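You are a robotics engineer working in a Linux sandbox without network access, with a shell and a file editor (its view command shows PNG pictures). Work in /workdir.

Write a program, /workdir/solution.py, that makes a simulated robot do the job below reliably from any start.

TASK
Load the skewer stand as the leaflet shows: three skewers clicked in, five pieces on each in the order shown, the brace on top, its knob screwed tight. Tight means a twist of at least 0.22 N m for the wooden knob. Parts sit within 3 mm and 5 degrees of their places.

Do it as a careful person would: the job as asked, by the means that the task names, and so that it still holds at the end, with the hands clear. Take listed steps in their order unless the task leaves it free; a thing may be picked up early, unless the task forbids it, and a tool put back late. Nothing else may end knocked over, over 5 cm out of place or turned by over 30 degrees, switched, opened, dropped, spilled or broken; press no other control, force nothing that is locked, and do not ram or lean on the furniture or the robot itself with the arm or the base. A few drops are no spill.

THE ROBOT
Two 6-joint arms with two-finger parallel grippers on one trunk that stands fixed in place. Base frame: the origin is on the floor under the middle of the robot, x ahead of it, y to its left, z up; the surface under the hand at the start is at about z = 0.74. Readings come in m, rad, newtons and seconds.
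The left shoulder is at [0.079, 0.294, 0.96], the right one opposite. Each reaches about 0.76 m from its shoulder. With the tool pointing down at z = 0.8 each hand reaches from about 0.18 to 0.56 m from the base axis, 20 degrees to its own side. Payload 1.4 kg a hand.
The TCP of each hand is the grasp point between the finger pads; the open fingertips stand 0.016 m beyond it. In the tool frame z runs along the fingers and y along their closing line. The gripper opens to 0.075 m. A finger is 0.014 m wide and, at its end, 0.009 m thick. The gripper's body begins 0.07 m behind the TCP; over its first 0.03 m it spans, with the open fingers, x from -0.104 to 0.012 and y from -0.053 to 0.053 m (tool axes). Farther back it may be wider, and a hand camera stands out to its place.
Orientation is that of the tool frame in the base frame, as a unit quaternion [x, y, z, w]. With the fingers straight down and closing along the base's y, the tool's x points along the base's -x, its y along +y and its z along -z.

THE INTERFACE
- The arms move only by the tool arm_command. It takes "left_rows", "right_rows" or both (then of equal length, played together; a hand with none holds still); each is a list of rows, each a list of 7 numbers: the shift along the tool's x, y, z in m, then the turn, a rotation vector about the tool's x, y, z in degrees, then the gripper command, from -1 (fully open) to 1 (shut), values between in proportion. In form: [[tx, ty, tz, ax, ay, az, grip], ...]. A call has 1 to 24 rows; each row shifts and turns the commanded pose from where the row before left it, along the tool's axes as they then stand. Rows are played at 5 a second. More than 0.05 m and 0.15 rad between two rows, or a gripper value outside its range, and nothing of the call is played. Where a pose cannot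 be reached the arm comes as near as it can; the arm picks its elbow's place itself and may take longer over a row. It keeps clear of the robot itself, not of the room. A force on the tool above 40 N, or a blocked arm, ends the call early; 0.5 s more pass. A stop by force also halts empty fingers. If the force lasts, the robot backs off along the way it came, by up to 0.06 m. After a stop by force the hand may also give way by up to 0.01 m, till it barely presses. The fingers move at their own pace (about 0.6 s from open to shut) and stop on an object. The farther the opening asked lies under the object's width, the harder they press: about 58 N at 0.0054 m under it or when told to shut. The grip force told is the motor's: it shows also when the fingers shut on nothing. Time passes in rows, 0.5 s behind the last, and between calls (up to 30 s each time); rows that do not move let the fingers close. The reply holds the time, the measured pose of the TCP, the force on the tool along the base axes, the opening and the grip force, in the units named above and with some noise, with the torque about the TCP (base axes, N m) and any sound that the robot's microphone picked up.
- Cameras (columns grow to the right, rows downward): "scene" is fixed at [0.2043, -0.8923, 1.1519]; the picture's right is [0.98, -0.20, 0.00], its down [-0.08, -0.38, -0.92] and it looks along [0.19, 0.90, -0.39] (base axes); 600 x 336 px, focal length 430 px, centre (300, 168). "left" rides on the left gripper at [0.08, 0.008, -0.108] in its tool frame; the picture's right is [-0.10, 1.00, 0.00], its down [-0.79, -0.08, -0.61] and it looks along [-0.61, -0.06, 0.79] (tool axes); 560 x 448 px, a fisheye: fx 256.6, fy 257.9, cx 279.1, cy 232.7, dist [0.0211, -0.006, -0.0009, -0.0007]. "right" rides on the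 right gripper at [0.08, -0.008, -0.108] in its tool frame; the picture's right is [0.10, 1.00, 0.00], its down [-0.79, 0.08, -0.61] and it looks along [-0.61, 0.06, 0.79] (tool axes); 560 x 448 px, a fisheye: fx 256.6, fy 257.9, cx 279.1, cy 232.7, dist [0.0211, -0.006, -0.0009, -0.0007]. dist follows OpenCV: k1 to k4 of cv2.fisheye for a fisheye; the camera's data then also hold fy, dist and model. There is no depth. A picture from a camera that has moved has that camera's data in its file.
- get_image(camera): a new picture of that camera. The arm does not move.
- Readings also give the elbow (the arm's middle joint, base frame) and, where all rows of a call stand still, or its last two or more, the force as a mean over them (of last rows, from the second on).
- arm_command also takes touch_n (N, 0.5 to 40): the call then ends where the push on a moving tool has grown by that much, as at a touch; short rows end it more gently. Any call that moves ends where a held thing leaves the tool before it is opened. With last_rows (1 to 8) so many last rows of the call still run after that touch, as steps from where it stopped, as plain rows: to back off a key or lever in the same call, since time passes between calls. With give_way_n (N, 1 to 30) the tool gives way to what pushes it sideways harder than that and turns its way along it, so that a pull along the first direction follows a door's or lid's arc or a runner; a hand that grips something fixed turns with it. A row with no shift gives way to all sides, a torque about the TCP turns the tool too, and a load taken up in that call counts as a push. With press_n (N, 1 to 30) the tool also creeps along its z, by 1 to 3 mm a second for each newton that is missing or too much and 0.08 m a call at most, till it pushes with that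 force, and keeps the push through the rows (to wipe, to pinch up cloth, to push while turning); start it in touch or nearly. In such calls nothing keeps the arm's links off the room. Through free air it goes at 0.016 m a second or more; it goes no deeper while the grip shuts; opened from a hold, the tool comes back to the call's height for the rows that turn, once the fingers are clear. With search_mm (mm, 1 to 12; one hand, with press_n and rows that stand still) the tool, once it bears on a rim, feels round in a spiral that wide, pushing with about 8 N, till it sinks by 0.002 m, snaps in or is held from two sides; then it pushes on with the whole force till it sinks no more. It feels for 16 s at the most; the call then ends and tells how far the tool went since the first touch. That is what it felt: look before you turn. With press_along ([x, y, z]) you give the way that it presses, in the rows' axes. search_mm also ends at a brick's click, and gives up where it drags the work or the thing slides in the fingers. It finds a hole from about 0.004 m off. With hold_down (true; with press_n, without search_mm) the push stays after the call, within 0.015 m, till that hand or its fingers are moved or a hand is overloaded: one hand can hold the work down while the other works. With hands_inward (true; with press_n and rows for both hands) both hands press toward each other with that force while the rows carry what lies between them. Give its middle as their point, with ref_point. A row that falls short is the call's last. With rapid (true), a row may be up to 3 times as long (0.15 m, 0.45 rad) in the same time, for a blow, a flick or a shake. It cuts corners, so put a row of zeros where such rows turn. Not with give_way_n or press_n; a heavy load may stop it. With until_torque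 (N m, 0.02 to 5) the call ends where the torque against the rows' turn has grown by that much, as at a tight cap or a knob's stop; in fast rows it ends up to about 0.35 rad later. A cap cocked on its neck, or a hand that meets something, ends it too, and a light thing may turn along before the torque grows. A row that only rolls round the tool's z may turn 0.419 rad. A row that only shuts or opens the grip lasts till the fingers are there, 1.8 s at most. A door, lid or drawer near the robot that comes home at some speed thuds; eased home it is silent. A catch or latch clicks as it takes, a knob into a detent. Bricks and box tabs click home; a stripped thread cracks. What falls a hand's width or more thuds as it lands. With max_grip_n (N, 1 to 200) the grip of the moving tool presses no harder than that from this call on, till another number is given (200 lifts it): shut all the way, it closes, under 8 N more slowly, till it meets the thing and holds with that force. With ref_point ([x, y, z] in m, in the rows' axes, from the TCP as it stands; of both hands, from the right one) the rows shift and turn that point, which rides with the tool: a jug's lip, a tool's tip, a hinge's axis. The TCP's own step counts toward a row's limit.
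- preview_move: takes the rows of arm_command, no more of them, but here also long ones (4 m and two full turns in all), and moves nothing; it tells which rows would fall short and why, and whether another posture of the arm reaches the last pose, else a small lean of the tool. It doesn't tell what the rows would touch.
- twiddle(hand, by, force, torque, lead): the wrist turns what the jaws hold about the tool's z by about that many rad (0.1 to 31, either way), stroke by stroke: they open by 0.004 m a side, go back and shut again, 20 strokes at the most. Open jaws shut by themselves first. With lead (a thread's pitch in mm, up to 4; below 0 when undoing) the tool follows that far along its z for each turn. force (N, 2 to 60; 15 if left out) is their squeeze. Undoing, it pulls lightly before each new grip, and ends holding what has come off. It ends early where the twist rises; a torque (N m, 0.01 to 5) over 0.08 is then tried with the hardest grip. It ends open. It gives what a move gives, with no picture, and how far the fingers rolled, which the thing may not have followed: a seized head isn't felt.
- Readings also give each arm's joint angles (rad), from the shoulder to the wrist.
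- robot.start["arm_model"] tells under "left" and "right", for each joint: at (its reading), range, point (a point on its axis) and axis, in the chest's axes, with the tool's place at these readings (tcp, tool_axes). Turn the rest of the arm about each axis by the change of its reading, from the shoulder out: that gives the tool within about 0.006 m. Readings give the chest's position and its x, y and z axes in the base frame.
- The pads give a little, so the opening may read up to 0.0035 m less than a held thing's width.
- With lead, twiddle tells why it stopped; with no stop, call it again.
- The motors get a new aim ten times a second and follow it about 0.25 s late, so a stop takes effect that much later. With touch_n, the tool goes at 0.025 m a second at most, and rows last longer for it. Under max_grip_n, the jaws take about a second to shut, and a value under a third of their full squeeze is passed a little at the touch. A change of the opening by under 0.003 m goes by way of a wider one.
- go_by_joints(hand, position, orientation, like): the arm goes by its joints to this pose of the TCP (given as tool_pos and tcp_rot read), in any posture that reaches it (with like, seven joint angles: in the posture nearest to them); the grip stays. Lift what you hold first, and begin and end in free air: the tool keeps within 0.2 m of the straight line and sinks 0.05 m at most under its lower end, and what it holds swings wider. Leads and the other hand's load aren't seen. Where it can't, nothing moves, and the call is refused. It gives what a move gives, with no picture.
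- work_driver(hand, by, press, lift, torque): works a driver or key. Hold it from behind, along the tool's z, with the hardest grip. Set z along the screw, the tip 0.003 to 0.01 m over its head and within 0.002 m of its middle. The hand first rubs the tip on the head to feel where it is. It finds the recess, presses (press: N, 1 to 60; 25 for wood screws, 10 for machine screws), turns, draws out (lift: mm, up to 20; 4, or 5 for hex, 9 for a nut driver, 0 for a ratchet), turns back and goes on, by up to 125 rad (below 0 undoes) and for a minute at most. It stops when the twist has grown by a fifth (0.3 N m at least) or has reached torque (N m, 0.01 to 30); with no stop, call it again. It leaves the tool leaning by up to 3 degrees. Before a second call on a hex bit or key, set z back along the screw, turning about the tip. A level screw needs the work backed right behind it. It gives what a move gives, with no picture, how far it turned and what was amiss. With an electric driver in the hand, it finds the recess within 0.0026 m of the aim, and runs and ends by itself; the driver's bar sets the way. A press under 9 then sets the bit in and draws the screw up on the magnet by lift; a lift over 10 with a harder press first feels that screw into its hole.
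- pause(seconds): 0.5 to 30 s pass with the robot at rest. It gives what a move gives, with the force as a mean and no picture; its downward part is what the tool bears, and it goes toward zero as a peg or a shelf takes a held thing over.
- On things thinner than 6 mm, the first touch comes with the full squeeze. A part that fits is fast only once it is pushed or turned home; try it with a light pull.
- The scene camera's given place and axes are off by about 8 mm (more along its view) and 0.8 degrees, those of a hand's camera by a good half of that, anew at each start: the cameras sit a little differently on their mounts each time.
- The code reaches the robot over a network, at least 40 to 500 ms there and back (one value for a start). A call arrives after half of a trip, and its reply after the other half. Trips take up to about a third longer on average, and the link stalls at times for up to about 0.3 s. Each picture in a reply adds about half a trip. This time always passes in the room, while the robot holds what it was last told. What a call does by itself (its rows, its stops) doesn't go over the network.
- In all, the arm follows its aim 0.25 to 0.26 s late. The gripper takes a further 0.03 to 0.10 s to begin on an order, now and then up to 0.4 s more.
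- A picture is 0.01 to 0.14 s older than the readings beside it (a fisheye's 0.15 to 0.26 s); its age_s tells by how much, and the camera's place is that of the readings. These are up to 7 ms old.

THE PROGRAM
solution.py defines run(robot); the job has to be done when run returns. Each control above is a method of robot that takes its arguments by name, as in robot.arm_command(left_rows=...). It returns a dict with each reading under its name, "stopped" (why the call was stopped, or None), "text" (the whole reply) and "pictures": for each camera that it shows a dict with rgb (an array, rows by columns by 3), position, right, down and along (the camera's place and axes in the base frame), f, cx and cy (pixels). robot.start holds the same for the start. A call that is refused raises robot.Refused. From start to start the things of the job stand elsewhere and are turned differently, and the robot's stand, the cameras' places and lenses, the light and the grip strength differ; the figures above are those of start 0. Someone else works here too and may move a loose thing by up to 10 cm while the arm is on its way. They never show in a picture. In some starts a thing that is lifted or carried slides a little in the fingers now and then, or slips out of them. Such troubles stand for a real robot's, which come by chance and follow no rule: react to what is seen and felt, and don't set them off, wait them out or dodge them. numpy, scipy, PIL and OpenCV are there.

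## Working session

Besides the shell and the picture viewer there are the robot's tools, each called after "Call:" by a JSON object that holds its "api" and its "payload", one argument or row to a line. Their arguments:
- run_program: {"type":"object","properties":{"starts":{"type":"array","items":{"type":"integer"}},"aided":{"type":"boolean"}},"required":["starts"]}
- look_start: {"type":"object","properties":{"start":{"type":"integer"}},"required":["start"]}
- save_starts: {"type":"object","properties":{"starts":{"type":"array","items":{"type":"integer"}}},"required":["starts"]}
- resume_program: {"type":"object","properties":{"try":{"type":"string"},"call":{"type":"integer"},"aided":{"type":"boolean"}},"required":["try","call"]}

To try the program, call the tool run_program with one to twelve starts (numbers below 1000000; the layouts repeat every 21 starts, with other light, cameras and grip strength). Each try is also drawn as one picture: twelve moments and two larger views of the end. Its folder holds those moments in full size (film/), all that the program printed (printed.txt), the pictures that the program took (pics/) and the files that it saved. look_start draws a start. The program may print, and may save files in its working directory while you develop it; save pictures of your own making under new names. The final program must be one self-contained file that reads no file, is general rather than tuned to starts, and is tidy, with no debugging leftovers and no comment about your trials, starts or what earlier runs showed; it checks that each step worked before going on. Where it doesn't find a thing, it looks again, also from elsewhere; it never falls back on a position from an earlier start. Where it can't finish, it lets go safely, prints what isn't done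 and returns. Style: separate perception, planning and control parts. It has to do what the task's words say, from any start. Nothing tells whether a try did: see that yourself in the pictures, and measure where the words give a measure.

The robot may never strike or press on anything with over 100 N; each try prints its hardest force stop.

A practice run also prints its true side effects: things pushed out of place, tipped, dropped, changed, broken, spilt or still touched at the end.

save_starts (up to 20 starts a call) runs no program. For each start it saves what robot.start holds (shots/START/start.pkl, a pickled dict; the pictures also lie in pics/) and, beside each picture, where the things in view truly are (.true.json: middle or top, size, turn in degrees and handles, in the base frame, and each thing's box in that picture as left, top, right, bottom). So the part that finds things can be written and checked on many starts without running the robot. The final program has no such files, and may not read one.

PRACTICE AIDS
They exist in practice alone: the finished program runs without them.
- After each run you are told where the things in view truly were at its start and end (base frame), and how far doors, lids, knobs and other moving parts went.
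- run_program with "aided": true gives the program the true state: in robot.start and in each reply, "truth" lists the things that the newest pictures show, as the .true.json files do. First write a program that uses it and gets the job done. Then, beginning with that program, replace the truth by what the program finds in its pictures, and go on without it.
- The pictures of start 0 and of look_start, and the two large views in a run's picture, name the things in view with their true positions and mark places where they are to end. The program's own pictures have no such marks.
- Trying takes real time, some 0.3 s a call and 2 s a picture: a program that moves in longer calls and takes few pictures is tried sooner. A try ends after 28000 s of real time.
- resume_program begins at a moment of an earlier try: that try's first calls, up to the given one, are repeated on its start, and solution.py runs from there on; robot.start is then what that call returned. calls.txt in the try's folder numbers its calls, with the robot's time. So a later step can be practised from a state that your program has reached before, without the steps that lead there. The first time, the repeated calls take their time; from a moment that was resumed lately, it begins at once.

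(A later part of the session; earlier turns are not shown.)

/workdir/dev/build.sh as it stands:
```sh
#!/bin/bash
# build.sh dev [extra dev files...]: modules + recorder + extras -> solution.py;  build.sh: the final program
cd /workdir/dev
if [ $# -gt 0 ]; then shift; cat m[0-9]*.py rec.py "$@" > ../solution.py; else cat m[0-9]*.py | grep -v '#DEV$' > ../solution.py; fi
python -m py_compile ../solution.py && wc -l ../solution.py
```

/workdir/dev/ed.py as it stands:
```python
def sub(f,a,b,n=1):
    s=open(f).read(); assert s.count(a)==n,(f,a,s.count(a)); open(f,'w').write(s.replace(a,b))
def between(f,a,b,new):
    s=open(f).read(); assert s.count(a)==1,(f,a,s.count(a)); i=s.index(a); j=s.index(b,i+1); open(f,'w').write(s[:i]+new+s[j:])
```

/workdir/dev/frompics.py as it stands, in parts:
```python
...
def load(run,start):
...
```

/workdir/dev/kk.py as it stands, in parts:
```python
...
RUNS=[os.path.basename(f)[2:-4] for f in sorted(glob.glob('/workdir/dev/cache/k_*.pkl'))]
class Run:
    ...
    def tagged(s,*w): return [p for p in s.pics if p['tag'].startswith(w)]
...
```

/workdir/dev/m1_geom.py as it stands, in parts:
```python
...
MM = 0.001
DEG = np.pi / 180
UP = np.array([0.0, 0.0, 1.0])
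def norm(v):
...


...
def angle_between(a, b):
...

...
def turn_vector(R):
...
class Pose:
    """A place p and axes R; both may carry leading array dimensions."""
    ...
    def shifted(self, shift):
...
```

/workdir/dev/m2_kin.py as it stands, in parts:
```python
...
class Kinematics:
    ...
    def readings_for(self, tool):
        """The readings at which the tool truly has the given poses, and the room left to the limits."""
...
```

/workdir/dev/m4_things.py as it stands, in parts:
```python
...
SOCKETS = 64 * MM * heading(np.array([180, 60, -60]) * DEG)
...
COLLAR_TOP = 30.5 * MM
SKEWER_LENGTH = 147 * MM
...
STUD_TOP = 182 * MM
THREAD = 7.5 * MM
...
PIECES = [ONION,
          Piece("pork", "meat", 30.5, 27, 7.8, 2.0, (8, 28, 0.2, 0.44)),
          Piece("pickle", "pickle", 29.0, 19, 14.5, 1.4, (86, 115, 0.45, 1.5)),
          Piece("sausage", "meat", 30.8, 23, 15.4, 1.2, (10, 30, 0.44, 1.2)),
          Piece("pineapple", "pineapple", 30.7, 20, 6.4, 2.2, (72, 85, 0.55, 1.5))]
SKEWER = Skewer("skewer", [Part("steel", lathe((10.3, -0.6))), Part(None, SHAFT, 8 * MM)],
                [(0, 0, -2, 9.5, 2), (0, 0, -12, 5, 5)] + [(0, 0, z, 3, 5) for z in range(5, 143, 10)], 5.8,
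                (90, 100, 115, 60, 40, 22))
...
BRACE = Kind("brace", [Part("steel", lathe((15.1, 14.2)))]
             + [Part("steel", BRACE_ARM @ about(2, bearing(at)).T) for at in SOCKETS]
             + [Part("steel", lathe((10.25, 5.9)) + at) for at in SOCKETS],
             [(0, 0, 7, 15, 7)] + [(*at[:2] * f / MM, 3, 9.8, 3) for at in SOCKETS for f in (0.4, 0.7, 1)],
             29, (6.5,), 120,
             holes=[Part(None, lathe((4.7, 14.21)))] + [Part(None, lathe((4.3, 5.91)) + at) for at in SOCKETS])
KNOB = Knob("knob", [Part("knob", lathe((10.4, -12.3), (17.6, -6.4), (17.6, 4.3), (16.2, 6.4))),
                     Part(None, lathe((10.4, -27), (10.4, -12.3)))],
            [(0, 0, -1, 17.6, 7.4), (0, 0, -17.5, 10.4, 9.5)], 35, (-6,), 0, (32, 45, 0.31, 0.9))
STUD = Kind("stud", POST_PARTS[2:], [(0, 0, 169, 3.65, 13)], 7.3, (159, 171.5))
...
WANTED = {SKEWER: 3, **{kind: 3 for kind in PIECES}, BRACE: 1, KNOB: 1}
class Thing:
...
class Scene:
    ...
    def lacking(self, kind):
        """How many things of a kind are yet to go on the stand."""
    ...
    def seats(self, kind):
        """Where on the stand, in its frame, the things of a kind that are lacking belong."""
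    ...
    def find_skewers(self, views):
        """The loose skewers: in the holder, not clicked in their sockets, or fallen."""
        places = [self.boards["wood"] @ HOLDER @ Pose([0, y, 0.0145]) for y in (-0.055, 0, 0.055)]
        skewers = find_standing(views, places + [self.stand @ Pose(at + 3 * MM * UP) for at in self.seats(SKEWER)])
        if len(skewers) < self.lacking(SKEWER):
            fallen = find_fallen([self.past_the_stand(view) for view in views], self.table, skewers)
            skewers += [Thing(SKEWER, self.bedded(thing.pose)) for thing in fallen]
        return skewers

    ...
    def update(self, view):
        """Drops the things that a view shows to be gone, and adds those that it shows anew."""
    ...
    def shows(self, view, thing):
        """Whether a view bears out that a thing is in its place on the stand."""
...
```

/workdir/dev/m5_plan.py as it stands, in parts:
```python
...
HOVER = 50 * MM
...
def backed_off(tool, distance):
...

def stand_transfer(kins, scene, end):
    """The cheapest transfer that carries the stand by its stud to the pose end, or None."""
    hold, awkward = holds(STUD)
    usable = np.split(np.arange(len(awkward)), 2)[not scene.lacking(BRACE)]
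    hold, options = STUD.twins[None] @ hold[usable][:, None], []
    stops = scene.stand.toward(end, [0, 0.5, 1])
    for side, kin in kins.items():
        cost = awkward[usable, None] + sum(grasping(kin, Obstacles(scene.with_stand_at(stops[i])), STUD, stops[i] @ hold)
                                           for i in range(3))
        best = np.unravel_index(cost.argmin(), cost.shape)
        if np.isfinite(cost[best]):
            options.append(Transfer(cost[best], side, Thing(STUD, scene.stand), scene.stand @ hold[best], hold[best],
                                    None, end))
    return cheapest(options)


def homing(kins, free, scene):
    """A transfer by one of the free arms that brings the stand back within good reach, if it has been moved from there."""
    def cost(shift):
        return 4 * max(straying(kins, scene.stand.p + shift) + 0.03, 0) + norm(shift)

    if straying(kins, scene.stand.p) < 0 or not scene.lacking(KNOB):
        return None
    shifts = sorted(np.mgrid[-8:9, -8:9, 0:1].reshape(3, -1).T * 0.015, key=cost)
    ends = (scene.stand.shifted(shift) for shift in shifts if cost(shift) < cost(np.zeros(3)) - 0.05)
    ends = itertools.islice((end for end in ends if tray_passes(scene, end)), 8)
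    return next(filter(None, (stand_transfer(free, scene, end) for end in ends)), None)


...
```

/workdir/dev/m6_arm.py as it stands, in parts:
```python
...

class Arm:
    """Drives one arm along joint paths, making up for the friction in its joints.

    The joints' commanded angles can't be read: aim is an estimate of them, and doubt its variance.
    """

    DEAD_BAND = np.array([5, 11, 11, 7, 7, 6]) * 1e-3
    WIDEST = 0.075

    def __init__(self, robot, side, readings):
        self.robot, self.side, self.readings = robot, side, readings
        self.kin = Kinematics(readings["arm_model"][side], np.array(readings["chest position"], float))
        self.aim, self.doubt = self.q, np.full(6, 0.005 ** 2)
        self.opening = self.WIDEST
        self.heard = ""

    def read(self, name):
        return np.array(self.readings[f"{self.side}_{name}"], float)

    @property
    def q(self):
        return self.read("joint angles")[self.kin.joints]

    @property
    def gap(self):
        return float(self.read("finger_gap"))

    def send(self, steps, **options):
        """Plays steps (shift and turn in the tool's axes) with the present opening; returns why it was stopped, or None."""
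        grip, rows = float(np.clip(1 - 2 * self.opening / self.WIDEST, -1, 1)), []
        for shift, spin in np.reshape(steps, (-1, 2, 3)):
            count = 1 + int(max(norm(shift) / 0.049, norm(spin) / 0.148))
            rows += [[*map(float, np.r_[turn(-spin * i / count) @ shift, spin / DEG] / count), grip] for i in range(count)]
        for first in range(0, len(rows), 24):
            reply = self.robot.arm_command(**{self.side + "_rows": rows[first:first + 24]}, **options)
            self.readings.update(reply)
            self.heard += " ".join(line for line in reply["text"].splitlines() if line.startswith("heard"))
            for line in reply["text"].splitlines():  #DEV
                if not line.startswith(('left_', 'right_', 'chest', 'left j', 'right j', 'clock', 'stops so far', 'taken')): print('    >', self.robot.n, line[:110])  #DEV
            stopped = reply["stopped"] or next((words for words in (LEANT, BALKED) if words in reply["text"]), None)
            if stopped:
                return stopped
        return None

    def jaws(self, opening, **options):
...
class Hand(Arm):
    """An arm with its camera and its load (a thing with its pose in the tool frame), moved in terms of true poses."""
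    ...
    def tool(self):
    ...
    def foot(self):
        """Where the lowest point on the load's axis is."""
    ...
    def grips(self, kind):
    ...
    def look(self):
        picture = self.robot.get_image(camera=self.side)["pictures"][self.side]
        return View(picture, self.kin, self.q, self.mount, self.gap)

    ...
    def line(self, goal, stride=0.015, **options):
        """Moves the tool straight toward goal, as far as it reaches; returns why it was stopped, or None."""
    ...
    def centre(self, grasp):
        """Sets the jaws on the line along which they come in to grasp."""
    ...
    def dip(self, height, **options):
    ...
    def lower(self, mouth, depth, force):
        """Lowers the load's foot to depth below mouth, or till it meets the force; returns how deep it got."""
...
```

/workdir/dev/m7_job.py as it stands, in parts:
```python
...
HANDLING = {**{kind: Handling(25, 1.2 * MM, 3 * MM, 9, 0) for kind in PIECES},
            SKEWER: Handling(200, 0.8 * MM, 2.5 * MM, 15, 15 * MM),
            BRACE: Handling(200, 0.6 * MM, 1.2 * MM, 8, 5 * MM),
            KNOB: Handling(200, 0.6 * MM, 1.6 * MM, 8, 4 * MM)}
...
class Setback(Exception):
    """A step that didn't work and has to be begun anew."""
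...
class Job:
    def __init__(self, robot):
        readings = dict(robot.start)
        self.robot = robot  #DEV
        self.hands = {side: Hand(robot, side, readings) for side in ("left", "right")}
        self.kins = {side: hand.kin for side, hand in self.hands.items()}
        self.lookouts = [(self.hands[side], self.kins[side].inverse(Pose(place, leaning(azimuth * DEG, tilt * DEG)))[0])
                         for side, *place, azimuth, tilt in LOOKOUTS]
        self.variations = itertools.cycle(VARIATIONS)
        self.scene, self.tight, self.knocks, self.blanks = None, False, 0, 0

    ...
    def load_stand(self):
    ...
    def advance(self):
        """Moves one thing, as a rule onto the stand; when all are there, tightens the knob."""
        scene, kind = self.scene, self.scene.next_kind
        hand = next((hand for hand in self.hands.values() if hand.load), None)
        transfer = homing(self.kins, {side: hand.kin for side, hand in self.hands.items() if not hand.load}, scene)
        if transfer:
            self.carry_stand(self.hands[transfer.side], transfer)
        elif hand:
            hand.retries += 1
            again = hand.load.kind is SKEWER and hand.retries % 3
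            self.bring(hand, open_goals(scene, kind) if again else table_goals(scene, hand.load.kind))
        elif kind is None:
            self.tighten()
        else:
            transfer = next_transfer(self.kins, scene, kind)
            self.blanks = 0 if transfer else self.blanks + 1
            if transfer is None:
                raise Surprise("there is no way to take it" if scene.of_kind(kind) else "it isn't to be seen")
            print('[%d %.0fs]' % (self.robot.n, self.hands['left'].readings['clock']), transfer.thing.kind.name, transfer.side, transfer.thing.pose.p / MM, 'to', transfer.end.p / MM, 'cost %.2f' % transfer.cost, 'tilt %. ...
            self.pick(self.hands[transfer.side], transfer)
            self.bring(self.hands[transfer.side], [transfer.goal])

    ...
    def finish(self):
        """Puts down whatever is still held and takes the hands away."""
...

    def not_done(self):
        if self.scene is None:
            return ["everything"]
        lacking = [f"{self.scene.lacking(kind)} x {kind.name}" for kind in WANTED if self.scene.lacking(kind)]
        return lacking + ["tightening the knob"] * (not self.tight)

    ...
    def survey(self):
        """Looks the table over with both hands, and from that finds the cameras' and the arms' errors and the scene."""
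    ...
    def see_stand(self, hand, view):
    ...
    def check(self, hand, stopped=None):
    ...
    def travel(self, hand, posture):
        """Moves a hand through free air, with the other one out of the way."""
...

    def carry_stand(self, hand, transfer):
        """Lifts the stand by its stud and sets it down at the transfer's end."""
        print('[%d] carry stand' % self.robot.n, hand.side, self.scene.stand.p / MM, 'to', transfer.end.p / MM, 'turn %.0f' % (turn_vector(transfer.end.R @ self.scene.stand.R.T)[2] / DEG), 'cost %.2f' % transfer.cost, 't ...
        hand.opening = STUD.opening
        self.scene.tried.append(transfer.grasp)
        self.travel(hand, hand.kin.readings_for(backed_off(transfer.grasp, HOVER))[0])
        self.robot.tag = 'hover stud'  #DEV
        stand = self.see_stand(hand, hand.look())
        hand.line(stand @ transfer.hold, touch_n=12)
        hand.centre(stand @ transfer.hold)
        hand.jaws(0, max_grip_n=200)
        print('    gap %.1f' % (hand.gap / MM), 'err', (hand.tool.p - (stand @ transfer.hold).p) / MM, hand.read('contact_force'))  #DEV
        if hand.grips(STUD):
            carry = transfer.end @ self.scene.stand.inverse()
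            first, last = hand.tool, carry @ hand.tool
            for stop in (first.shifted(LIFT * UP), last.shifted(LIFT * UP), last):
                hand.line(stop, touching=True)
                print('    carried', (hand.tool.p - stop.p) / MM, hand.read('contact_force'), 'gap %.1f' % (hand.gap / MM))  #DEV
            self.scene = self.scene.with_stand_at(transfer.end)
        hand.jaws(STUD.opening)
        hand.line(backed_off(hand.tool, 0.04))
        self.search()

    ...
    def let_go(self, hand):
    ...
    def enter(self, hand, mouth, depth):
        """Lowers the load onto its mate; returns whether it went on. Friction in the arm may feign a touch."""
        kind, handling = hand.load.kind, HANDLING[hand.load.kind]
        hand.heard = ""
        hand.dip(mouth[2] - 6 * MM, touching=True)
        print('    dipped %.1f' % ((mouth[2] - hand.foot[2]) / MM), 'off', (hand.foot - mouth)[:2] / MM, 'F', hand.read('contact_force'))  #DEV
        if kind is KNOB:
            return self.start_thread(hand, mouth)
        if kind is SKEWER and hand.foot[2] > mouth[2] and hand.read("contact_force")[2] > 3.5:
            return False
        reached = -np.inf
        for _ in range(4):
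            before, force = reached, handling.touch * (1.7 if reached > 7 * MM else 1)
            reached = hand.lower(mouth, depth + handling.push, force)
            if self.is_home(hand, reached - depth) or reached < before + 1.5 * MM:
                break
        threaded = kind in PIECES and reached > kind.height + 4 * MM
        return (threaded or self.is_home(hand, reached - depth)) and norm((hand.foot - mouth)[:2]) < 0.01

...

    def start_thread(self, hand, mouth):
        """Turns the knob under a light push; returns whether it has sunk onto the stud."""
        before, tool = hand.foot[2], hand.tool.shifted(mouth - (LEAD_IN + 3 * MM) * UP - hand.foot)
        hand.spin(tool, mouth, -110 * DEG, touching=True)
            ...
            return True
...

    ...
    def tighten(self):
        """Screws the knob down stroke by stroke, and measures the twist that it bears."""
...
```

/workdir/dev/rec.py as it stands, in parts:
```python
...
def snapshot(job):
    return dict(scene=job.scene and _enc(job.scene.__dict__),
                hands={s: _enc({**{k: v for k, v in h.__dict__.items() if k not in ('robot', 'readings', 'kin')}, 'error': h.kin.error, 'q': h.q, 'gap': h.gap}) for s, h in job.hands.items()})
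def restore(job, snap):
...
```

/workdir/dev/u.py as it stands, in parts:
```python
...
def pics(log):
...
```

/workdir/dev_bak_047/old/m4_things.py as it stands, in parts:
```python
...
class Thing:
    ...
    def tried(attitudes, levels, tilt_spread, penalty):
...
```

```bash
cd /workdir/dev; grep -n "STUD" m4_things.py; sed -n 48,80p m4_things.py; sed -n 160,172p m4_things.py; grep -n "heard" m*_*.py rec.py | cut -c1-160; grep -n "^ANCHOR" -B2 m*_*.py; sed -n 1,22p m1_geom.py
```

```text
15:STUD_TOP = 182 * MM
166:STUD = Kind("stud", POST_PARTS[2:], [(0, 0, 169, 3.65, 13)], 7.3, (159, 171.5))

class Kind:
    """A sort of loose thing, in its own frame with z along its axis.

    parts give its outline and holes what shows besides from close by, pucks (x, y, z, radius, half height)
    enclose it, width is what the jaws span, tips the heights at which the fingertips may end (the best first), symmetry
    the turn after which it looks the same (0 if round), and skin the ranges of hue and chroma by which it is known.
    It can be gripped alike in each of the attitudes in sides, at the cost in skews.
    """

    def __init__(self, name, parts, pucks, width, tips, symmetry=0, skin=None, holes=()):
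        self.name, self.parts, self.holes, self.symmetry, self.skin = name, parts, list(holes), symmetry * DEG, skin
        self.pucks, self.width, self.tips = np.array(pucks, float) * MM, width * MM, np.array(tips) * MM
        self.body = np.vstack([part.body for part in parts])
        self.height = np.ptp(self.body[:, 2])
        self.foot = (self.pucks[:, 2] - self.pucks[:, 4]).min() * UP
        self.opening = self.width + 14 * MM
        self.twins = self.sides = spins(self.symmetry)
        self.skews = 0.0

    def matches(self, view, pixels):
        """Whether the patch that the pixels span has this kind's skin."""
        hue, chroma = view.skin(pixels)
        return self.skin[0] < hue < self.skin[1] and self.skin[2] < chroma < self.skin[3]

    def close_up(self, view, pose):
        """The parts that show from close by."""
        return self.parts + self.holes

    def marks(self, views, pose):
        """How well what shows inside the outline bears out a pose, up to about 1."""
        return 0.7

             [(0, 0, 7, 15, 7)] + [(*at[:2] * f / MM, 3, 9.8, 3) for at in SOCKETS for f in (0.4, 0.7, 1)],
             29, (6.5,), 120,
             holes=[Part(None, lathe((4.7, 14.21)))] + [Part(None, lathe((4.3, 5.91)) + at) for at in SOCKETS])
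KNOB = Knob("knob", [Part("knob", lathe((10.4, -12.3), (17.6, -6.4), (17.6, 4.3), (16.2, 6.4))),
                     Part(None, lathe((10.4, -27), (10.4, -12.3)))],
            [(0, 0, -1, 17.6, 7.4), (0, 0, -17.5, 10.4, 9.5)], 35, (-6,), 0, (32, 45, 0.31, 0.9))
STUD = Kind("stud", POST_PARTS[2:], [(0, 0, 169, 3.65, 13)], 7.3, (159, 171.5))
# The tilts (degrees) at which things rest on their sides; the knob does so with its nut down or up.
SIDE_RESTS = {**{kind: (90,) for kind in PIECES}, KNOB: (70, 100), SKEWER: (93,)}
WANTED = {SKEWER: 3, **{kind: 3 for kind in PIECES}, BRACE: 1, KNOB: 1}


class Thing:
m6_arm.py:22:        self.heard = ""
m6_arm.py:44:            self.heard += " ".join(line for line in reply["text"].splitlines() if line.startswith("heard"))
m7_job.py:380:        hand.heard = ""
m7_job.py:383:        if "pop" in hand.heard or not scene.shows(hand.look(), thing):
m7_job.py:392:        hand.heard = ""
m7_job.py:411:            return "snap" in hand.heard or "click" in hand.heard
m3_view.py-4-
m3_view.py-5-IMAGE_RADIUS = 270
m3_view.py:6:ANCHOR = np.array([-1.5, 0, 10]) * MM
"""Loads the skewer stand: three skewers, five pieces on each, the brace and its knob.

Parts of this file: geometry, arm kinematics, perception, planning, control, and the job itself.
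Lengths are in metres, angles in radians unless a name says otherwise.
"""
import collections
import contextlib
import copy
import itertools

import cv2
import numpy as np
from scipy.optimize import least_squares
from scipy.sparse.csgraph import dijkstra
from scipy.spatial.transform import Rotation

# ======================================================================================
# Geometry
# ======================================================================================

MM = 0.001
DEG = np.pi / 180
```

```bash
cd /workdir/dev; grep -n "^SHAFT" m4_things.py; cat > _e.py <<'E'
from ed import *
sub('m4_things.py','self.stand @ Pose(at + 3 * MM * UP) for at in self.seats(SKEWER)','self.stand @ Pose(at + MM * UP) for at in self.seats(SKEWER)')
sub('m5_plan.py','''def stand_transfer(kins, scene, end):
    """The cheapest transfer that carries the stand by its stud to the pose end, or None."""
''','''def rod_transfer(kins, scene, top, end):
    """The cheapest transfer that holds the stand by its stud or a skewer, whose top is given, as it goes to end, or None."""
''')
sub('m5_plan.py','''    hold, options = STUD.twins[None] @ hold[usable][:, None], []
''','''    hold, options = (STUD.twins[None] @ hold[usable][:, None]).shifted(top - STUD_TOP * UP), []
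''')
sub('m5_plan.py','stand_transfer(free, scene, end)','rod_transfer(free, scene, STUD_TOP * UP, end)')
sub('m6_arm.py','''class Arm:
''','''class Ears:
    """Counts the skewers that are clicked in: one snaps as it takes, and pops when a pull frees it."""

    def __init__(self):
        self.clicked = 0

    def listen(self, reply):
        sounds = " ".join(line for line in reply["text"].splitlines() if line.startswith("heard"))
        self.clicked += sounds.count("snap") - sounds.count("pop")
        return reply


class Arm:
''')
sub('m6_arm.py','''    def __init__(self, robot, side, readings):
        self.robot, self.side, self.readings = robot, side, readings
''','''    def __init__(self, robot, side, readings, ears):
        self.robot, self.side, self.readings, self.ears = robot, side, readings, ears
''')
sub('m6_arm.py','''        self.heard = ""
''','')
sub('m6_arm.py','''            self.readings.update(reply)
            self.heard += " ".join(line for line in reply["text"].splitlines() if line.startswith("heard"))
''','''            self.readings.update(self.ears.listen(reply))
''')
sub('m6_arm.py','''    def __init__(self, robot, side, readings):
        super().__init__(robot, side, readings)
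''','''    def __init__(self, robot, side, readings, ears):
        super().__init__(robot, side, readings, ears)
''')
sub('m6_arm.py','''picture = self.robot.get_image(camera=self.side)["pictures"][self.side]''','''picture = self.ears.listen(self.robot.get_image(camera=self.side))["pictures"][self.side]''')
sub('m7_job.py','''        readings = dict(robot.start)
''','''        readings, self.ears = dict(robot.start), Ears()
''')
sub('m7_job.py','Hand(robot, side, readings)','Hand(robot, side, readings, self.ears)')
sub('m7_job.py','''        elif kind is None:
            self.tighten()
''','''        elif kind is not SKEWER and self.unclicked:
            self.click_in()
        elif kind is None:
            self.tighten()
''')
sub('m7_job.py','''    def not_done(self):
''','''    @property
    def unclicked(self):
        """Whether a skewer on the stand has been heard to come loose."""
        return self.ears.clicked < WANTED[SKEWER] - self.scene.lacking(SKEWER)

    def not_done(self):
''')
sub('m7_job.py','''        return lacking + ["tightening the knob"] * (not self.tight)''','''        return lacking + ["clicking in a skewer"] * self.unclicked + ["tightening the knob"] * (not self.tight)''')
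between('m7_job.py','    def carry_stand(self, hand, transfer):','        if hand.grips(STUD):','''    def grip_rod(self, hand, transfer):
        """Shuts the jaws on the stand's stud or on a skewer's tip."""
        hand.opening = STUD.opening
        self.scene.tried.append(transfer.grasp)
        self.travel(hand, hand.kin.readings_for(backed_off(transfer.grasp, HOVER))[0])
        self.robot.tag = 'hover stud'  #DEV
        stand = self.see_stand(hand, hand.look())
        hand.line(stand @ transfer.hold, touch_n=12)
        hand.centre(stand @ transfer.hold)
        hand.jaws(0, max_grip_n=200)
        print('    gap %.1f' % (hand.gap / MM), 'err', (hand.tool.p - (stand @ transfer.hold).p) / MM, hand.read('contact_force'))  #DEV

    def carry_stand(self, hand, transfer):
        """Lifts the stand by its stud and sets it down at the transfer's end."""
        print('[%d] carry stand' % self.robot.n, hand.side, self.scene.stand.p / MM, 'to', transfer.end.p / MM, 'turn %.0f' % (turn_vector(transfer.end.R @ self.scene.stand.R.T)[2] / DEG), 'cost %.2f' % transfer.cost, 'tilt %.0f' % (angle_between(transfer.grasp.axis, -UP) / DEG))  #DEV
        self.grip_rod(hand, transfer)
''')
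sub('m7_job.py','''        hand.heard = ""
        self.let_go(hand)
''','''        clicked = self.ears.clicked
        self.let_go(hand)
''')
sub('m7_job.py','''        if "pop" in hand.heard or not scene.shows(hand.look(), thing):''','''        if kind is SKEWER and self.ears.clicked < clicked or not scene.shows(hand.look(), thing):''')
between('m7_job.py','''        kind, handling = hand.load.kind, HANDLING[hand.load.kind]
''','    def start_thread','''        kind, handling, clicked = hand.load.kind, HANDLING[hand.load.kind], self.ears.clicked
        hand.dip(mouth[2] - 6 * MM, touching=True)
        print('    dipped %.1f' % ((mouth[2] - hand.foot[2]) / MM), 'off', (hand.foot - mouth)[:2] / MM, 'F', hand.read('contact_force'))  #DEV
        if kind is KNOB:
            return self.start_thread(hand, mouth)
        if kind is SKEWER and hand.foot[2] > mouth[2] and hand.read("contact_force")[2] > 3.5:
            return False
        reached, slack = -np.inf, 8 * MM if kind in PIECES else 3.5 * MM
        for _ in range(4):
            before, force = reached, handling.touch * (1.7 if reached > 7 * MM else 1)
            reached = hand.lower(mouth, depth + handling.push, force)
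            home = self.ears.clicked > clicked if kind is SKEWER else reached > depth - slack
            if home or reached < before + 1.5 * MM:
                break
        threaded = kind in PIECES and reached > kind.height + 4 * MM
        return (threaded or home) and norm((hand.foot - mouth)[:2]) < 0.01

    def click_in(self):
        """Presses the skewers down by their tips, one by one, till all are known to be clicked in."""
        pressed = 0
        for tip in SOCKETS + (COLLAR_TOP + SKEWER_LENGTH) * UP:
            transfer = self.unclicked and rod_transfer(self.kins, self.scene, tip, self.scene.stand)
            if transfer:
                print('[%d] click in' % self.robot.n, transfer.side, tip / MM, 'cost %.2f' % transfer.cost, 'tilt %.0f' % (angle_between(transfer.grasp.axis, -UP) / DEG))  #DEV
                pressed += self.press_tip(self.hands[transfer.side], transfer)
        if pressed == len(SOCKETS):
            self.ears.clicked = pressed
        if self.unclicked:
            raise Setback("a skewer stays unclicked")

    def press_tip(self, hand, transfer):
        """Grips a skewer's tip and pushes it down; returns whether it was pushed firmly or snapped in."""
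        self.grip_rod(hand, transfer)
        clicked, firmly = self.ears.clicked, False
        for _ in range(2):
            if hand.grips(SKEWER) and self.ears.clicked <= clicked:
                hand.line(hand.tool.shifted(-HANDLING[SKEWER].push * UP), touching=True, touch_n=HANDLING[SKEWER].touch)
                firmly = hand.grips(SKEWER) and hand.read("contact_force")[2] > 8
                print('    pressed', hand.tool.p / MM, hand.read('contact_force'), 'gap %.1f' % (hand.gap / MM), self.ears.clicked)  #DEV
        hand.jaws(STUD.opening)
        self.check(hand, hand.line(backed_off(hand.tool, 0.04)))
        return firmly or self.ears.clicked > clicked

''')
sub('rec.py',"if k not in ('robot', 'readings', 'kin')","if k not in ('robot', 'readings', 'kin', 'ears')")
E
python3 _e.py; cat > x_pop.py <<'E'
def main(robot):
    job=Job(robot); job.survey(); advance=job.advance; done=set()
    def pull(socket):
        tip=SOCKETS[socket]+(COLLAR_TOP+SKEWER_LENGTH)*UP
        t=rod_transfer(job.kins,job.scene,tip,job.scene.stand)
        if not t: print('PULL no way',socket); return
        h=job.hands[t.side]; job.grip_rod(h,t); c=job.ears.clicked
        for i in range(12):
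            h.line(h.tool.shifted(1.5*MM*UP),touching=True)
            if job.ears.clicked<c: break
        print('PULL',socket,t.side,i,'gap %.1f'%(h.gap/MM),job.ears.clicked)
        h.jaws(STUD.opening); h.line(backed_off(h.tool,0.04))
    plan={PIECES[1]:[1],BRACE:[2],KNOB:[0],None:[2]}
    def adv():
        k=job.scene.next_kind
        if k in plan and k not in done and not any(h.load for h in job.hands.values()):
            done.add(k)
            for s in plan[k]: pull(s)
        advance()
    job.advance=adv
    try: job.load_stand()
    except Setback as s: print('giving up',s)
    job.finish(); print('NOT DONE',job.not_done(),job.ears.clicked)
E
./build.sh; python3 lint.py 128; cat > _a.py <<'E'
from kk import *
import time
for name in RUNS[::6]:
    R=Run(name); o=[]
    for tag in ('hover pork','hover brace','hover knob','tighten'):
        ps=R.tagged(tag)
        if not ps: continue
        sc,h,v=R.at(ps[0]); t0=time.time()
        for at in SOCKETS:
            t=rod_transfer(R.job.kins,sc,at+(COLLAR_TOP+SKEWER_LENGTH)*UP,sc.stand)
            o.append('%s%.1f/%.0f'%(t.side[0],t.cost,angle_between(t.grasp.axis,-UP)/DEG) if t else 'NONE')
        o.append('|')
    print(name,sc.stand.p[:2],*o,'%.1fs'%(time.time()-t0))
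E
python3 _a.py; ./build.sh dev x_pop.py
```

```text
23:SHAFT = lathe((2.95, 0), (2.95, 136.6), (0.4, 146.8), corners=16)
2699 ../solution.py
unused arg close_up view
unused arg close_up pose
unused arg marks views
unused arg marks pose
undefined top at
undefined top z
undefined top f
undefined top kind
undefined top side
undefined top sign
2842 ../solution.pyTraceback (most recent call last):
  File "/workdir/dev/_a.py", line 13, in <module>
    print(name,sc.stand.p[:2],*o,'%.1fs'%(time.time()-t0))
               ^^
NameError: name 'sc' is not defined
```

```bash
cd /workdir/dev; cat > _a.py <<'E'
from kk import *
import time
for name in RUNS[::6]:
    R=Run(name); o=[]
    sc,h,v=R.at(R.pics[0]); t0=time.time(); sc.loose=[]
    sc.fitted=[Thing(SKEWER,Pose(at+COLLAR_TOP*UP)) for at in SOCKETS]
    for stage in (PIECES,[BRACE],[KNOB]):
        for k in stage: sc.fitted+=[Thing(k,Pose(at+(THREAD*UP if k is KNOB else 0))) for at in sc.seats(k)]
        for d in (0,2*MM):
          for at in SOCKETS:
            t=rod_transfer(R.job.kins,sc,at+(COLLAR_TOP+SKEWER_LENGTH-d)*UP,sc.stand)
            o.append('%s%.1f/%.0f'%(t.side[0],t.cost,angle_between(t.grasp.axis,-UP)/DEG) if t else 'NONE')
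          o.append('|')
    print(name[4:],sc.stand.p[:2],*o,'%.1fs'%(time.time()-t0))
E
python3 _a.py
```

```text
start211 [ 0.362 -0.121] r1.2/10 r1.3/10 r1.2/10 | r1.2/10 r1.2/10 r1.2/10 | r1.6/18 r1.6/18 r1.7/18 | r2.7/18 r2.7/18 r2.5/30 | r1.6/18 r1.6/18 r1.7/18 | r2.7/18 r2.7/18 r2.5/30 | 7.8s
start227 [ 0.457 -0.073] r1.2/10 r1.6/32 r1.3/18 | r1.2/10 r1.6/32 r1.3/18 | r1.6/18 r1.8/32 r1.8/25 | r2.6/40 r2.9/32 r2.6/40 | r1.6/18 r1.8/32 r1.8/25 | r2.6/40 r2.9/32 r2.6/40 | 5.6s
start229 [ 0.472 -0.075] r1.2/10 r1.6/32 r1.3/18 | r1.2/10 r1.6/32 r1.3/18 | r1.6/18 r1.8/32 r1.9/25 | r2.6/40 r2.9/32 r2.7/40 | r1.6/18 r1.8/32 r1.9/25 | r2.6/40 r2.9/32 r2.7/40 | 5.1s
start305 [ 0.403 -0.126] r1.2/10 r1.3/18 r1.2/10 | r1.2/10 r1.3/18 r1.2/10 | r1.6/18 r1.6/18 r1.8/18 | r2.7/18 r2.7/18 r2.6/30 | r1.6/18 r1.6/18 r1.8/18 | r2.7/18 r2.7/18 r2.6/30 | 6.2s
start424 [ 0.461 -0.111] r1.2/10 r1.4/25 r1.3/18 | r1.2/10 r1.4/25 r1.3/18 | r1.6/18 r1.7/25 r1.9/25 | r2.7/18 r2.8/25 r2.9/40 | r1.6/18 r1.7/25 r1.9/25 | r2.7/18 r2.8/25 r2.9/40 | 5.0s
start440 [ 0.361 -0.116] r1.2/10 r1.3/18 r1.2/10 | r1.2/10 r1.3/18 r1.2/10 | r1.6/18 r1.6/18 r1.7/18 | r2.7/18 r2.7/18 r2.5/30 | r1.6/18 r1.6/18 r1.7/18 | r2.7/18 r2.7/18 r2.5/30 | 6.7s
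start2 [ 0.471 -0.08 ] r1.2/10 r1.6/32 r1.3/18 | r1.2/10 r1.6/32 r1.3/18 | r1.6/18 r1.8/32 r1.8/25 | r2.5/30 r2.9/32 r2.7/40 | r1.6/18 r1.8/32 r1.8/25 | r2.5/30 r2.9/32 r2.7/40 | 5.1s
start501 [ 0.468 -0.074] r1.3/10 r1.6/32 r1.3/18 | r1.3/10 r1.6/32 r1.3/18 | r1.6/18 r1.8/32 r2.0/25 | r2.7/40 r2.9/32 r2.8/40 | r1.6/18 r1.8/32 r2.0/25 | r2.7/40 r2.9/32 r2.8/40 | 5.1s
start507 [ 0.357 -0.123] r1.2/10 r1.2/10 r1.2/10 | r1.2/10 r1.2/10 r1.2/10 | r1.6/10 r1.6/18 r1.7/18 | r2.7/18 r2.7/18 r2.5/30 | l1.7/25 r1.6/18 r1.7/18 | r2.7/18 r2.7/18 r2.5/30 | 7.0s
start504 [ 0.36  -0.116] r1.2/10 r1.2/10 r1.2/10 | r1.2/10 r1.2/10 r1.2/10 | r1.6/18 r1.6/18 r1.7/18 | r2.7/18 r2.7/18 r2.4/30 | r1.6/18 r1.6/18 r1.7/18 | r2.7/18 r2.7/18 r2.4/30 | 7.1s
start517 [ 0.361 -0.118] r1.2/10 r1.3/18 r1.2/10 | r1.2/10 r1.3/18 r1.2/10 | r1.6/18 r1.6/18 r1.7/18 | r2.7/18 r2.7/18 r2.5/30 | r1.6/18 r1.6/18 r1.7/18 | r2.7/18 r2.7/18 r2.5/30 | 6.8s
start523 [ 0.471 -0.076] r1.3/10 r1.6/32 r1.3/18 | r1.2/10 r1.6/32 r1.3/18 | r1.6/18 r1.8/32 r1.9/25 | r2.6/30 r2.9/32 r2.7/40 | r1.6/18 r1.8/32 r1.9/25 | r2.6/30 r2.9/32 r2.7/40 | 4.8s
start539 [ 0.433 -0.112] r1.2/10 r1.3/18 r1.3/18 | r1.2/10 r1.3/18 r1.3/18 | r1.6/18 r1.7/25 r1.9/25 | r2.7/18 r2.8/25 r2.9/40 | r1.6/18 r1.7/25 r1.9/25 | r2.7/18 r2.8/25 r2.9/40 | 5.1s
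```

```bash
cd /workdir/dev; python3 - <<'E'
from ed import *
sub('m7_job.py','for tip in SOCKETS + (COLLAR_TOP + SKEWER_LENGTH) * UP:','for tip in SOCKETS + (COLLAR_TOP + SKEWER_LENGTH - 2 * MM) * UP:')
sub('x_pop.py','(COLLAR_TOP+SKEWER_LENGTH)*UP','(COLLAR_TOP+SKEWER_LENGTH-2*MM)*UP')
E
./build.sh dev x_pop.py
```

```text
2842 ../solution.py
```

Call:
{"api": "run_program", "payload": {
  "starts": [9,14]
}}

```text
start 9: the program ran to its end; ended at 1499 s after 810 calls; force stops 0; side effects: none; picture: runs/059_start9/film.png
truly, at the start (base frame, m): skewer stand middle [0.465, -0.07, 0.831], turned -90.0 degrees; three-armed brace middle [0.419, -0.378, 0.773], turned -80.0 degrees; red onion piece middle [0.47, 0.363, 0.749], turned -130.0 degrees; red onion piece middle [0.632, 0.327, 0.749], turned 4.0 degrees; red onion piece middle [0.354, 0.199, 0.759], turned -78.0 degrees; pork cube middle [0.512, 0.27, 0.763], turned 69.0 degrees; pork cube middle [0.679, 0.258, 0.753], turned 150.0 degrees; pork cube middle [0.625, -0.014, 0.753], turned -56.0 degrees; pickle chunk middle [0.387, 0.336, 0.749], turned -121.0 degrees; pickle chunk middle [0.567, 0.255, 0.759], turned 26.0 degrees; pickle chunk middle [0.311, 0.282, 0.756], turned -12.0 degrees; smoked sausage chunk middle [0.487, 0.195, 0.761], turned -140.0 degrees; smoked sausage chunk middle [0.417, 0.264, 0.761], turned -82.0 degrees; smoked sausage chunk middle [0.32, 0.351, 0.751], turned 57.0 degrees; pineapple chunk middle [0.548, 0.334, 0.75], turned 108.0 degrees; pineapple chunk middle [0.609, 0.136, 0.76], turned 106.0 degrees
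truly, at the end (base frame, m): skewer stand middle [0.465, -0.07, 0.831], turned -90.0 degrees; three-armed brace middle [0.449, -0.071, 0.902], turned -90.0 degrees; red onion piece middle [0.402, -0.07, 0.779], turned -163.0 degrees; red onion piece middle [0.497, -0.015, 0.779], turned -81.0 degrees; red onion piece middle [0.497, -0.125, 0.779], turned -50.0 degrees; pork cube middle [0.401, -0.069, 0.802], turned 75.0 degrees; pork cube middle [0.497, -0.014, 0.802], turned 154.0 degrees; pork cube middle [0.498, -0.126, 0.802], turned 27.0 degrees; pickle chunk middle [0.401, -0.069, 0.825], turned 103.0 degrees; pickle chunk middle [0.497, -0.014, 0.825], turned -7.0 degrees; pickle chunk middle [0.496, -0.125, 0.825], turned -52.0 degrees; smoked sausage chunk middle [0.498, -0.125, 0.846], turned -168.0 degrees; smoked sausage chunk middle [0.401, -0.069, 0.846], turned -106.0 degrees; smoked sausage chunk middle [0.498, -0.014, 0.846], turned -25.0 degrees; pineapple chunk middle [0.402, -0.069, 0.867], turned 135.0 degrees; pineapple chunk middle [0.498, -0.015, 0.867], turned 57.0 degrees
[-1.7   0.33  1.26] [-0.18 -0.89 -2.53] agree 0.85
    stand [-1.52  3.49  2.11] [0.23 0.06 0.49] agree 0.47
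    miss [0.27 1.79] height 23.1 lean 1.1
      aim [1.12 2.07] twist 0.0 height 7.1
      aim [-0.13  1.61] twist 0.0 height 7.5
      aim [-2.6  -0.21] twist 0.0 height 8.4
      aim [0.14 0.26] twist 0.0 height 7.9
    in hand [-0.84  0.12 -0.19] [-0.44  0.03  2.82] agree 0.83
    stand [-1.35  2.16  2.32] [0.18 0.16 0.3 ] agree 0.54
    miss [0.88 1.02] height 8.5 lean 0.5
      aim [0.88 1.02] twist 0.0 height 8.5
      aim [-0.05 -0.51] twist 0.0 height 9.0
    dipped 4.5 off [ 0.43 -0.12] F [-2.4 -2.2 -0.2]
    thread: below mouth 4.5 then 5.1 [-1.9 -2.7 -1.7]
    stand [1.55 0.59 4.07] [0.44 0.02 0.31] agree 0.60
    shows 1.0
    stand [ 2.24 -0.24  1.47] [ 0.42 -0.28  0.07] agree 0.58
    gap 3.1 err [-2.   -0.29 -0.46] [-1.2 -2.5  2.6]
PULL 2 right 11 gap 3.1 3
    stand [0.45 4.04 2.55] [ 0.67  0.05 -0.07] agree 0.50
[741] tighten right angle 2.44 tilt 15 [463.65 -71.2  946.54]
    stroke [459.95 -69.28 204.5 ] F [-3.9 -3.8 -2.7] M [ 0.56 -0.37  0.03]
    stroke [460.86 -69.76 206.25] F [-1.3 -2.7 -0.1] M [ 0.16 -0.13  0.04]
    stroke [460.52 -69.55 207.06] F [-0.3 -0.7  0.4] M [0.07 0.03 0.07]
    stroke [461.52 -70.9  208.38] F [-1.3 -1.7 -0.1] M [0.08 0.02 0.04]
    stroke [460.84 -70.32 207.87] F [-2.4 -2.5 -0.1] M [ 0.03 -0.07  0.05]
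    stroke [460.75 -69.95 205.29] F [-1.5 -1.1  0.6] M [0.07 0.01 0.06]
    stroke [460.41 -69.39 205.36] F [-3.2 -1.7  0.2] M [ 0.24 -0.17  0.05]
    stroke [459.92 -69.78 205.23] F [-3.4 -3.1  0.4] M [ 0.49 -0.36  0.07]
    stroke [460.38 -69.34 205.25] F [-2.4 -1.7 -0.3] M [ 0.19 -0.09  0.03]
    stroke [461.31 -70.28 205.43] F [-0.1 -1.   0.8] M [ 0.08 -0.02  0.06]
    stroke [459.46 -69.11 202.15] F [-3.1 -1.5 -0.9] M [ 0.35 -0.24  0.02]
    stroke [460.12 -69.07 203.24] F [-3.6 -2.7 -0.1] M [ 0.56 -0.43  0.05]
    stroke [459.68 -68.73 203.92] F [-1.5 -1.7  0.3] M [ 0.43 -0.29  0.03]
    stroke [459.25 -69.45 202.13] F [-2.3 -3.4  0. ] M [ 0.42 -0.35  0.04]
    > 800 stopped in row 18 (right hand): the torque grew by the amount asked; the commanded pose is now the measured on
    stroke [457.33 -72.01 202.45] F [-0.9  0.   1.4] M [ 0.09 -0.02 -0.03]
      twist 0.07 [ 0.24 -0.05  0.04] az 78.1
      twist 0.17 [ 0.22 -0.07  0.14] az 77.9
      twist 0.25 [ 0.08 -0.01  0.22] az 77.6
      twist 0.34 [-0.02 -0.01  0.31] az 77.3
      twist 0.38 [-0.11 -0.01  0.35] az 76.4
NOT DONE [] 3
peak MB 392

start 14: the program ran to its end; ended at 1135 s after 668 calls; force stops 0; side effects: none; picture: runs/059_start14/film.png
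truly, at the start (base frame, m): skewer stand middle [0.427, -0.112, 0.831], turned -90.0 degrees; three-armed brace middle [0.376, -0.421, 0.773], turned -84.0 degrees; red onion piece middle [0.296, 0.292, 0.749], turned 52.0 degrees; red onion piece middle [0.637, 0.266, 0.749], turned -24.0 degrees; red onion piece middle [0.416, 0.298, 0.749], turned 90.0 degrees; pork cube middle [0.431, 0.11, 0.763], turned 3.0 degrees; pork cube middle [0.551, 0.074, 0.763], turned -158.0 degrees; pork cube middle [0.243, 0.024, 0.753], turned 5.0 degrees; pickle chunk middle [0.431, 0.226, 0.759], turned -129.0 degrees; pickle chunk middle [0.501, 0.302, 0.749], turned 96.0 degrees; pickle chunk middle [0.368, 0.233, 0.759], turned 52.0 degrees; smoked sausage chunk middle [0.615, 0.182, 0.751], turned -56.0 degrees; smoked sausage chunk middle [0.644, 0.124, 0.751], turned -99.0 degrees; smoked sausage chunk middle [0.566, -0.03, 0.751], turned 99.0 degrees; pineapple chunk middle [0.478, 0.057, 0.76], turned 92.0 degrees; pineapple chunk middle [0.351, 0.307, 0.75], turned -83.0 degrees
truly, at the end (base frame, m): skewer stand middle [0.427, -0.112, 0.831], turned -90.0 degrees; three-armed brace middle [0.411, -0.113, 0.902], turned -89.0 degrees; red onion piece middle [0.46, -0.166, 0.779], turned 14.0 degrees; red onion piece middle [0.363, -0.112, 0.779], turned -59.0 degrees; red onion piece middle [0.459, -0.055, 0.779], turned 63.0 degrees; pork cube middle [0.459, -0.168, 0.802], turned 30.0 degrees; pork cube middle [0.458, -0.055, 0.802], turned 137.0 degrees; pork cube middle [0.362, -0.113, 0.802], turned 131.0 degrees; pickle chunk middle [0.362, -0.113, 0.825], turned 172.0 degrees; pickle chunk middle [0.459, -0.056, 0.825], turned 45.0 degrees; pickle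 chunk middle [0.46, -0.167, 0.825], turned 32.0 degrees; smoked sausage chunk middle [0.362, -0.112, 0.846], turned -95.0 degrees; smoked sausage chunk middle [0.46, -0.057, 0.846], turned -121.0 degrees; smoked sausage chunk middle [0.459, -0.168, 0.846], turned 55.0 degrees; pineapple chunk middle [0.458, -0.168, 0.867], turned 120.0 degrees; pineapple chunk middle [0.363, -0.112, 0.867], turned -150.0 degrees
ilt 18 hold 18
    ways ['1: 0.92', '1: 0.92', '1: 0.92', '164: 0.16']
    examine [-0.14  2.18  0.  ] tilt 1 agree 0.92
    at [ 1.04  0.29 -0.27] [0.45 0.27 0.17] agree 0.85
    short [-2.98  0.08 -0.2 ] [ 1.1 -0.4  0.3]
    gap 33.5 held [ 0.43  0.61 -0.76]
    in hand [-0.15 -0.21  0.28] [-0.35 -0.57 -2.59] agree 0.87
    stand [-0.63  4.07 -0.17] [0.22 0.18 0.85] agree 0.66
    miss [0.93 3.46] height 23.7 lean 0.7
      aim [1.07 0.21] twist 0.0 height 6.2
    in hand [-0.3  -0.21  0.48] [ -0.05 -26.78   0.58] agree 0.87
    stand [-0.15  2.89  0.13] [0.25 0.19 0.65] agree 0.74
    miss [ 1.46 -1.4 ] height 5.7 lean 0.2
      aim [ 1.46 -1.4 ] twist 0.0 height 5.7
      aim [-0.85  1.23] twist 0.0 height 5.7
      aim [-0.05  0.12] twist 0.0 height 5.7
    dipped 2.2 off [-0.07  0.28] F [ 1.  -0.3  0.7]
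    thread: below mouth 2.2 then 5.7 [-1.4 -1.1  0.9]
    stand [ 2.55 -2.82  0.86] [-0.21 -0.49  0.91] agree 0.69
    shows 0.99639446
    stand [ 0.4  -1.89 -0.18] [-0.2   0.22  0.08] agree 0.61
    gap 3.1 err [-0.46 -0.42 -0.22] [ 0.1 -3.4  3.8]
    > 579 stopped in row 2 (right hand): the held thing left the tool; the commanded pose is now the measured one
PULL 2 right 11 gap 0.3 3
    stand [-2.46  1.69  1.93] [0.2  0.37 0.42] agree 0.49
[595] tighten right angle 3.32 tilt 5 [ 430.06 -111.4   945.93]
    stroke [ 430.62 -111.25  206.96] F [1.5 2.  0.2] M [-0.12  0.03  0.05]
    stroke [ 430.66 -111.7   204.41] F [3.1 0.4 0.4] M [-0.13  0.29  0.04]
    stroke [ 430.24 -111.5   203.76] F [ 1.7  1.7 -1.1] M [-0.06  0.1   0.02]
    stroke [ 430.94 -110.83  204.63] F [2.1 1.  0. ] M [-0.06  0.11  0.04]
    stroke [ 430.86 -111.22  203.42] F [2.9 2.3 0.4] M [-0.16  0.39  0.07]
    stroke [ 431.12 -112.37  201.32] F [ 4.   1.7 -0.4] M [-0.13  0.38  0.05]
    stroke [ 430.18 -111.16  200.57] F [3.  2.3 0.8] M [-0.13  0.25  0.04]
    stroke [ 429.93 -111.76  198.8 ] F [ 2.2  0.8 -1.2] M [-0.09  0.18  0.04]
    stroke [ 431.57 -111.84  201.52] F [6.2 1.2 1.6] M [-0.35  0.73  0.06]
    stroke [ 431.01 -112.07  197.52] F [ 3.4  2.5 -0.5] M [-0.27  0.45  0.05]
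    > 659 stopped in row 12 (right hand): the torque grew by the amount asked; the commanded pose is now the measured on
    stroke [ 430.61 -111.52  198.18] F [ 0.4  0.2 -0.6] M [-0.36  0.41 -0.07]
      twist 0.08 [-0.18  0.28  0.01] az 35.8
      twist 0.19 [-0.15  0.23  0.12] az 35.7
      twist 0.28 [-0.13  0.14  0.21] az 35.7
      twist 0.43 [-0.28  0.32  0.36] az 35.3
NOT DONE [] 3
peak MB 393
```

```bash
cd /workdir; for s in 9 14; do echo == $s; grep "PULL\|click in\|pressed\|heard\|Setback\|Lost\|reach\|^\[.*knob" runs/059_start$s/printed.txt | cut -c1-130; ls -l --time-style=full-iso runs/059_start$s | awk '{print $7,$9}' | sed -n '2p;$p;/log_00/p'; done; uptime
```

```text
== 9
    > 41 heard: snap
    > 62 heard: snap
    > 80 heard: snap
PULL 1 right 11 gap 3.8 3
Setback with the pork: it lies otherwise than it seemed
Setback with the pork: it doesn't go on
Setback with the pork: it lies otherwise than it seemed
Setback with the pork: it lies otherwise than it seemed
Setback with the pork: it lies otherwise than it seemed
Setback with the pork: it lies otherwise than it seemed
Setback with the pork: it lies otherwise than it seemed
Setback with the pickle: it lies otherwise than it seemed
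Setback with the pickle: the jaws don't get round it
Setback with the pineapple: it lies otherwise than it seemed
Setback with the pineapple: it lies otherwise than it seemed
PULL 2 right 11 gap 4.2 3
PULL 0 right 11 gap 3.5 3
[693 1213s] knob right [ 620.66 -167.63  766.94] to [463.03 -72.87 944.  ] cost 0.45 tilt 32 hold 32
PULL 2 right 11 gap 3.1 3
00:00:00.000000000 calls.txt
04:49:44.577719606 log_00.pkl
04:47:05.432141832 solution.py
== 14
    > 44 heard: snap
    > 64 heard: snap
    > 80 heard: snap
Setback with the onion: it isn't where it was
Setback with the onion: it isn't where it was
PULL 1 right 11 gap 4.6 3
    > 434 heard: pop
PULL 2 right 6 gap 4.4 2
    > 435 heard: snap
    > 469 heard: pop
PULL 0 right 5 gap 3.6 2
[471] click in right [-64.    0.  175.5] cost 2.69 tilt 18
    > 476 heard: snap
    pressed [ 364.84 -113.11  921.99] [-0.8 -1.6 11. ] gap 3.7 3
    pressed [ 364.81 -113.52  921.61] [-2.4 -2.4 15. ] gap 3.7 3
    > 479 heard: pop
[480] click in right [ 32.    55.43 175.5 ] cost 2.77 tilt 25
    pressed [459.09 -58.47 921.41] [-2.5 -1.1  8.4] gap 3.4 2
    pressed [459.5  -58.62 921.66] [-1.2 -2.1 12.4] gap 3.4 2
[488] click in right [ 32.   -55.43 175.5 ] cost 2.91 tilt 40
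    pressed [ 464.37 -172.26  920.33] [-0.9 -3.   5.1] gap 3.5 2
    pressed [ 464.54 -172.92  920.25] [-0.4 -3.7  5.1] gap 3.5 2
Setback with the knob: a skewer stays unclicked
[498] click in right [-64.    0.  175.5] cost 2.74 tilt 18
    > 502 heard: snap
    pressed [ 364.77 -113.1   921.25] [-2.2 -0.5 11.3] gap 3.5 3
    pressed [ 364.51 -112.42  921.05] [-1.2 -0.6 16.4] gap 3.5 3
[506 779s] knob right [ 647.61 -381.54  746.14] to [ 450.64 -376.53  768.08] cost 11.41 tilt 38 hold -38
[524 809s] knob right [ 450.64 -376.53  768.08] to [ 376.42 -289.89  759.01] cost 3.06 tilt 10 hold -90
[537 848s] knob right [ 376.42 -289.89  759.01] to [ 313.27 -261.73  767.  ] cost 0.46 tilt 50 hold -20
[554 881s] knob right [ 313.27 -261.73  767.  ] to [ 431.19 -112.38  944.  ] cost 0.21 tilt 18 hold 18
PULL 2 right 11 gap 0.3 3
00:00:00.000000000 calls.txt
04:49:35.329720021 log_00.pkl
04:47:03.844839373 solution.py
 05:28:10 up 12:56,  0 users,  load average: 0.10, 0.06, 0.09
```

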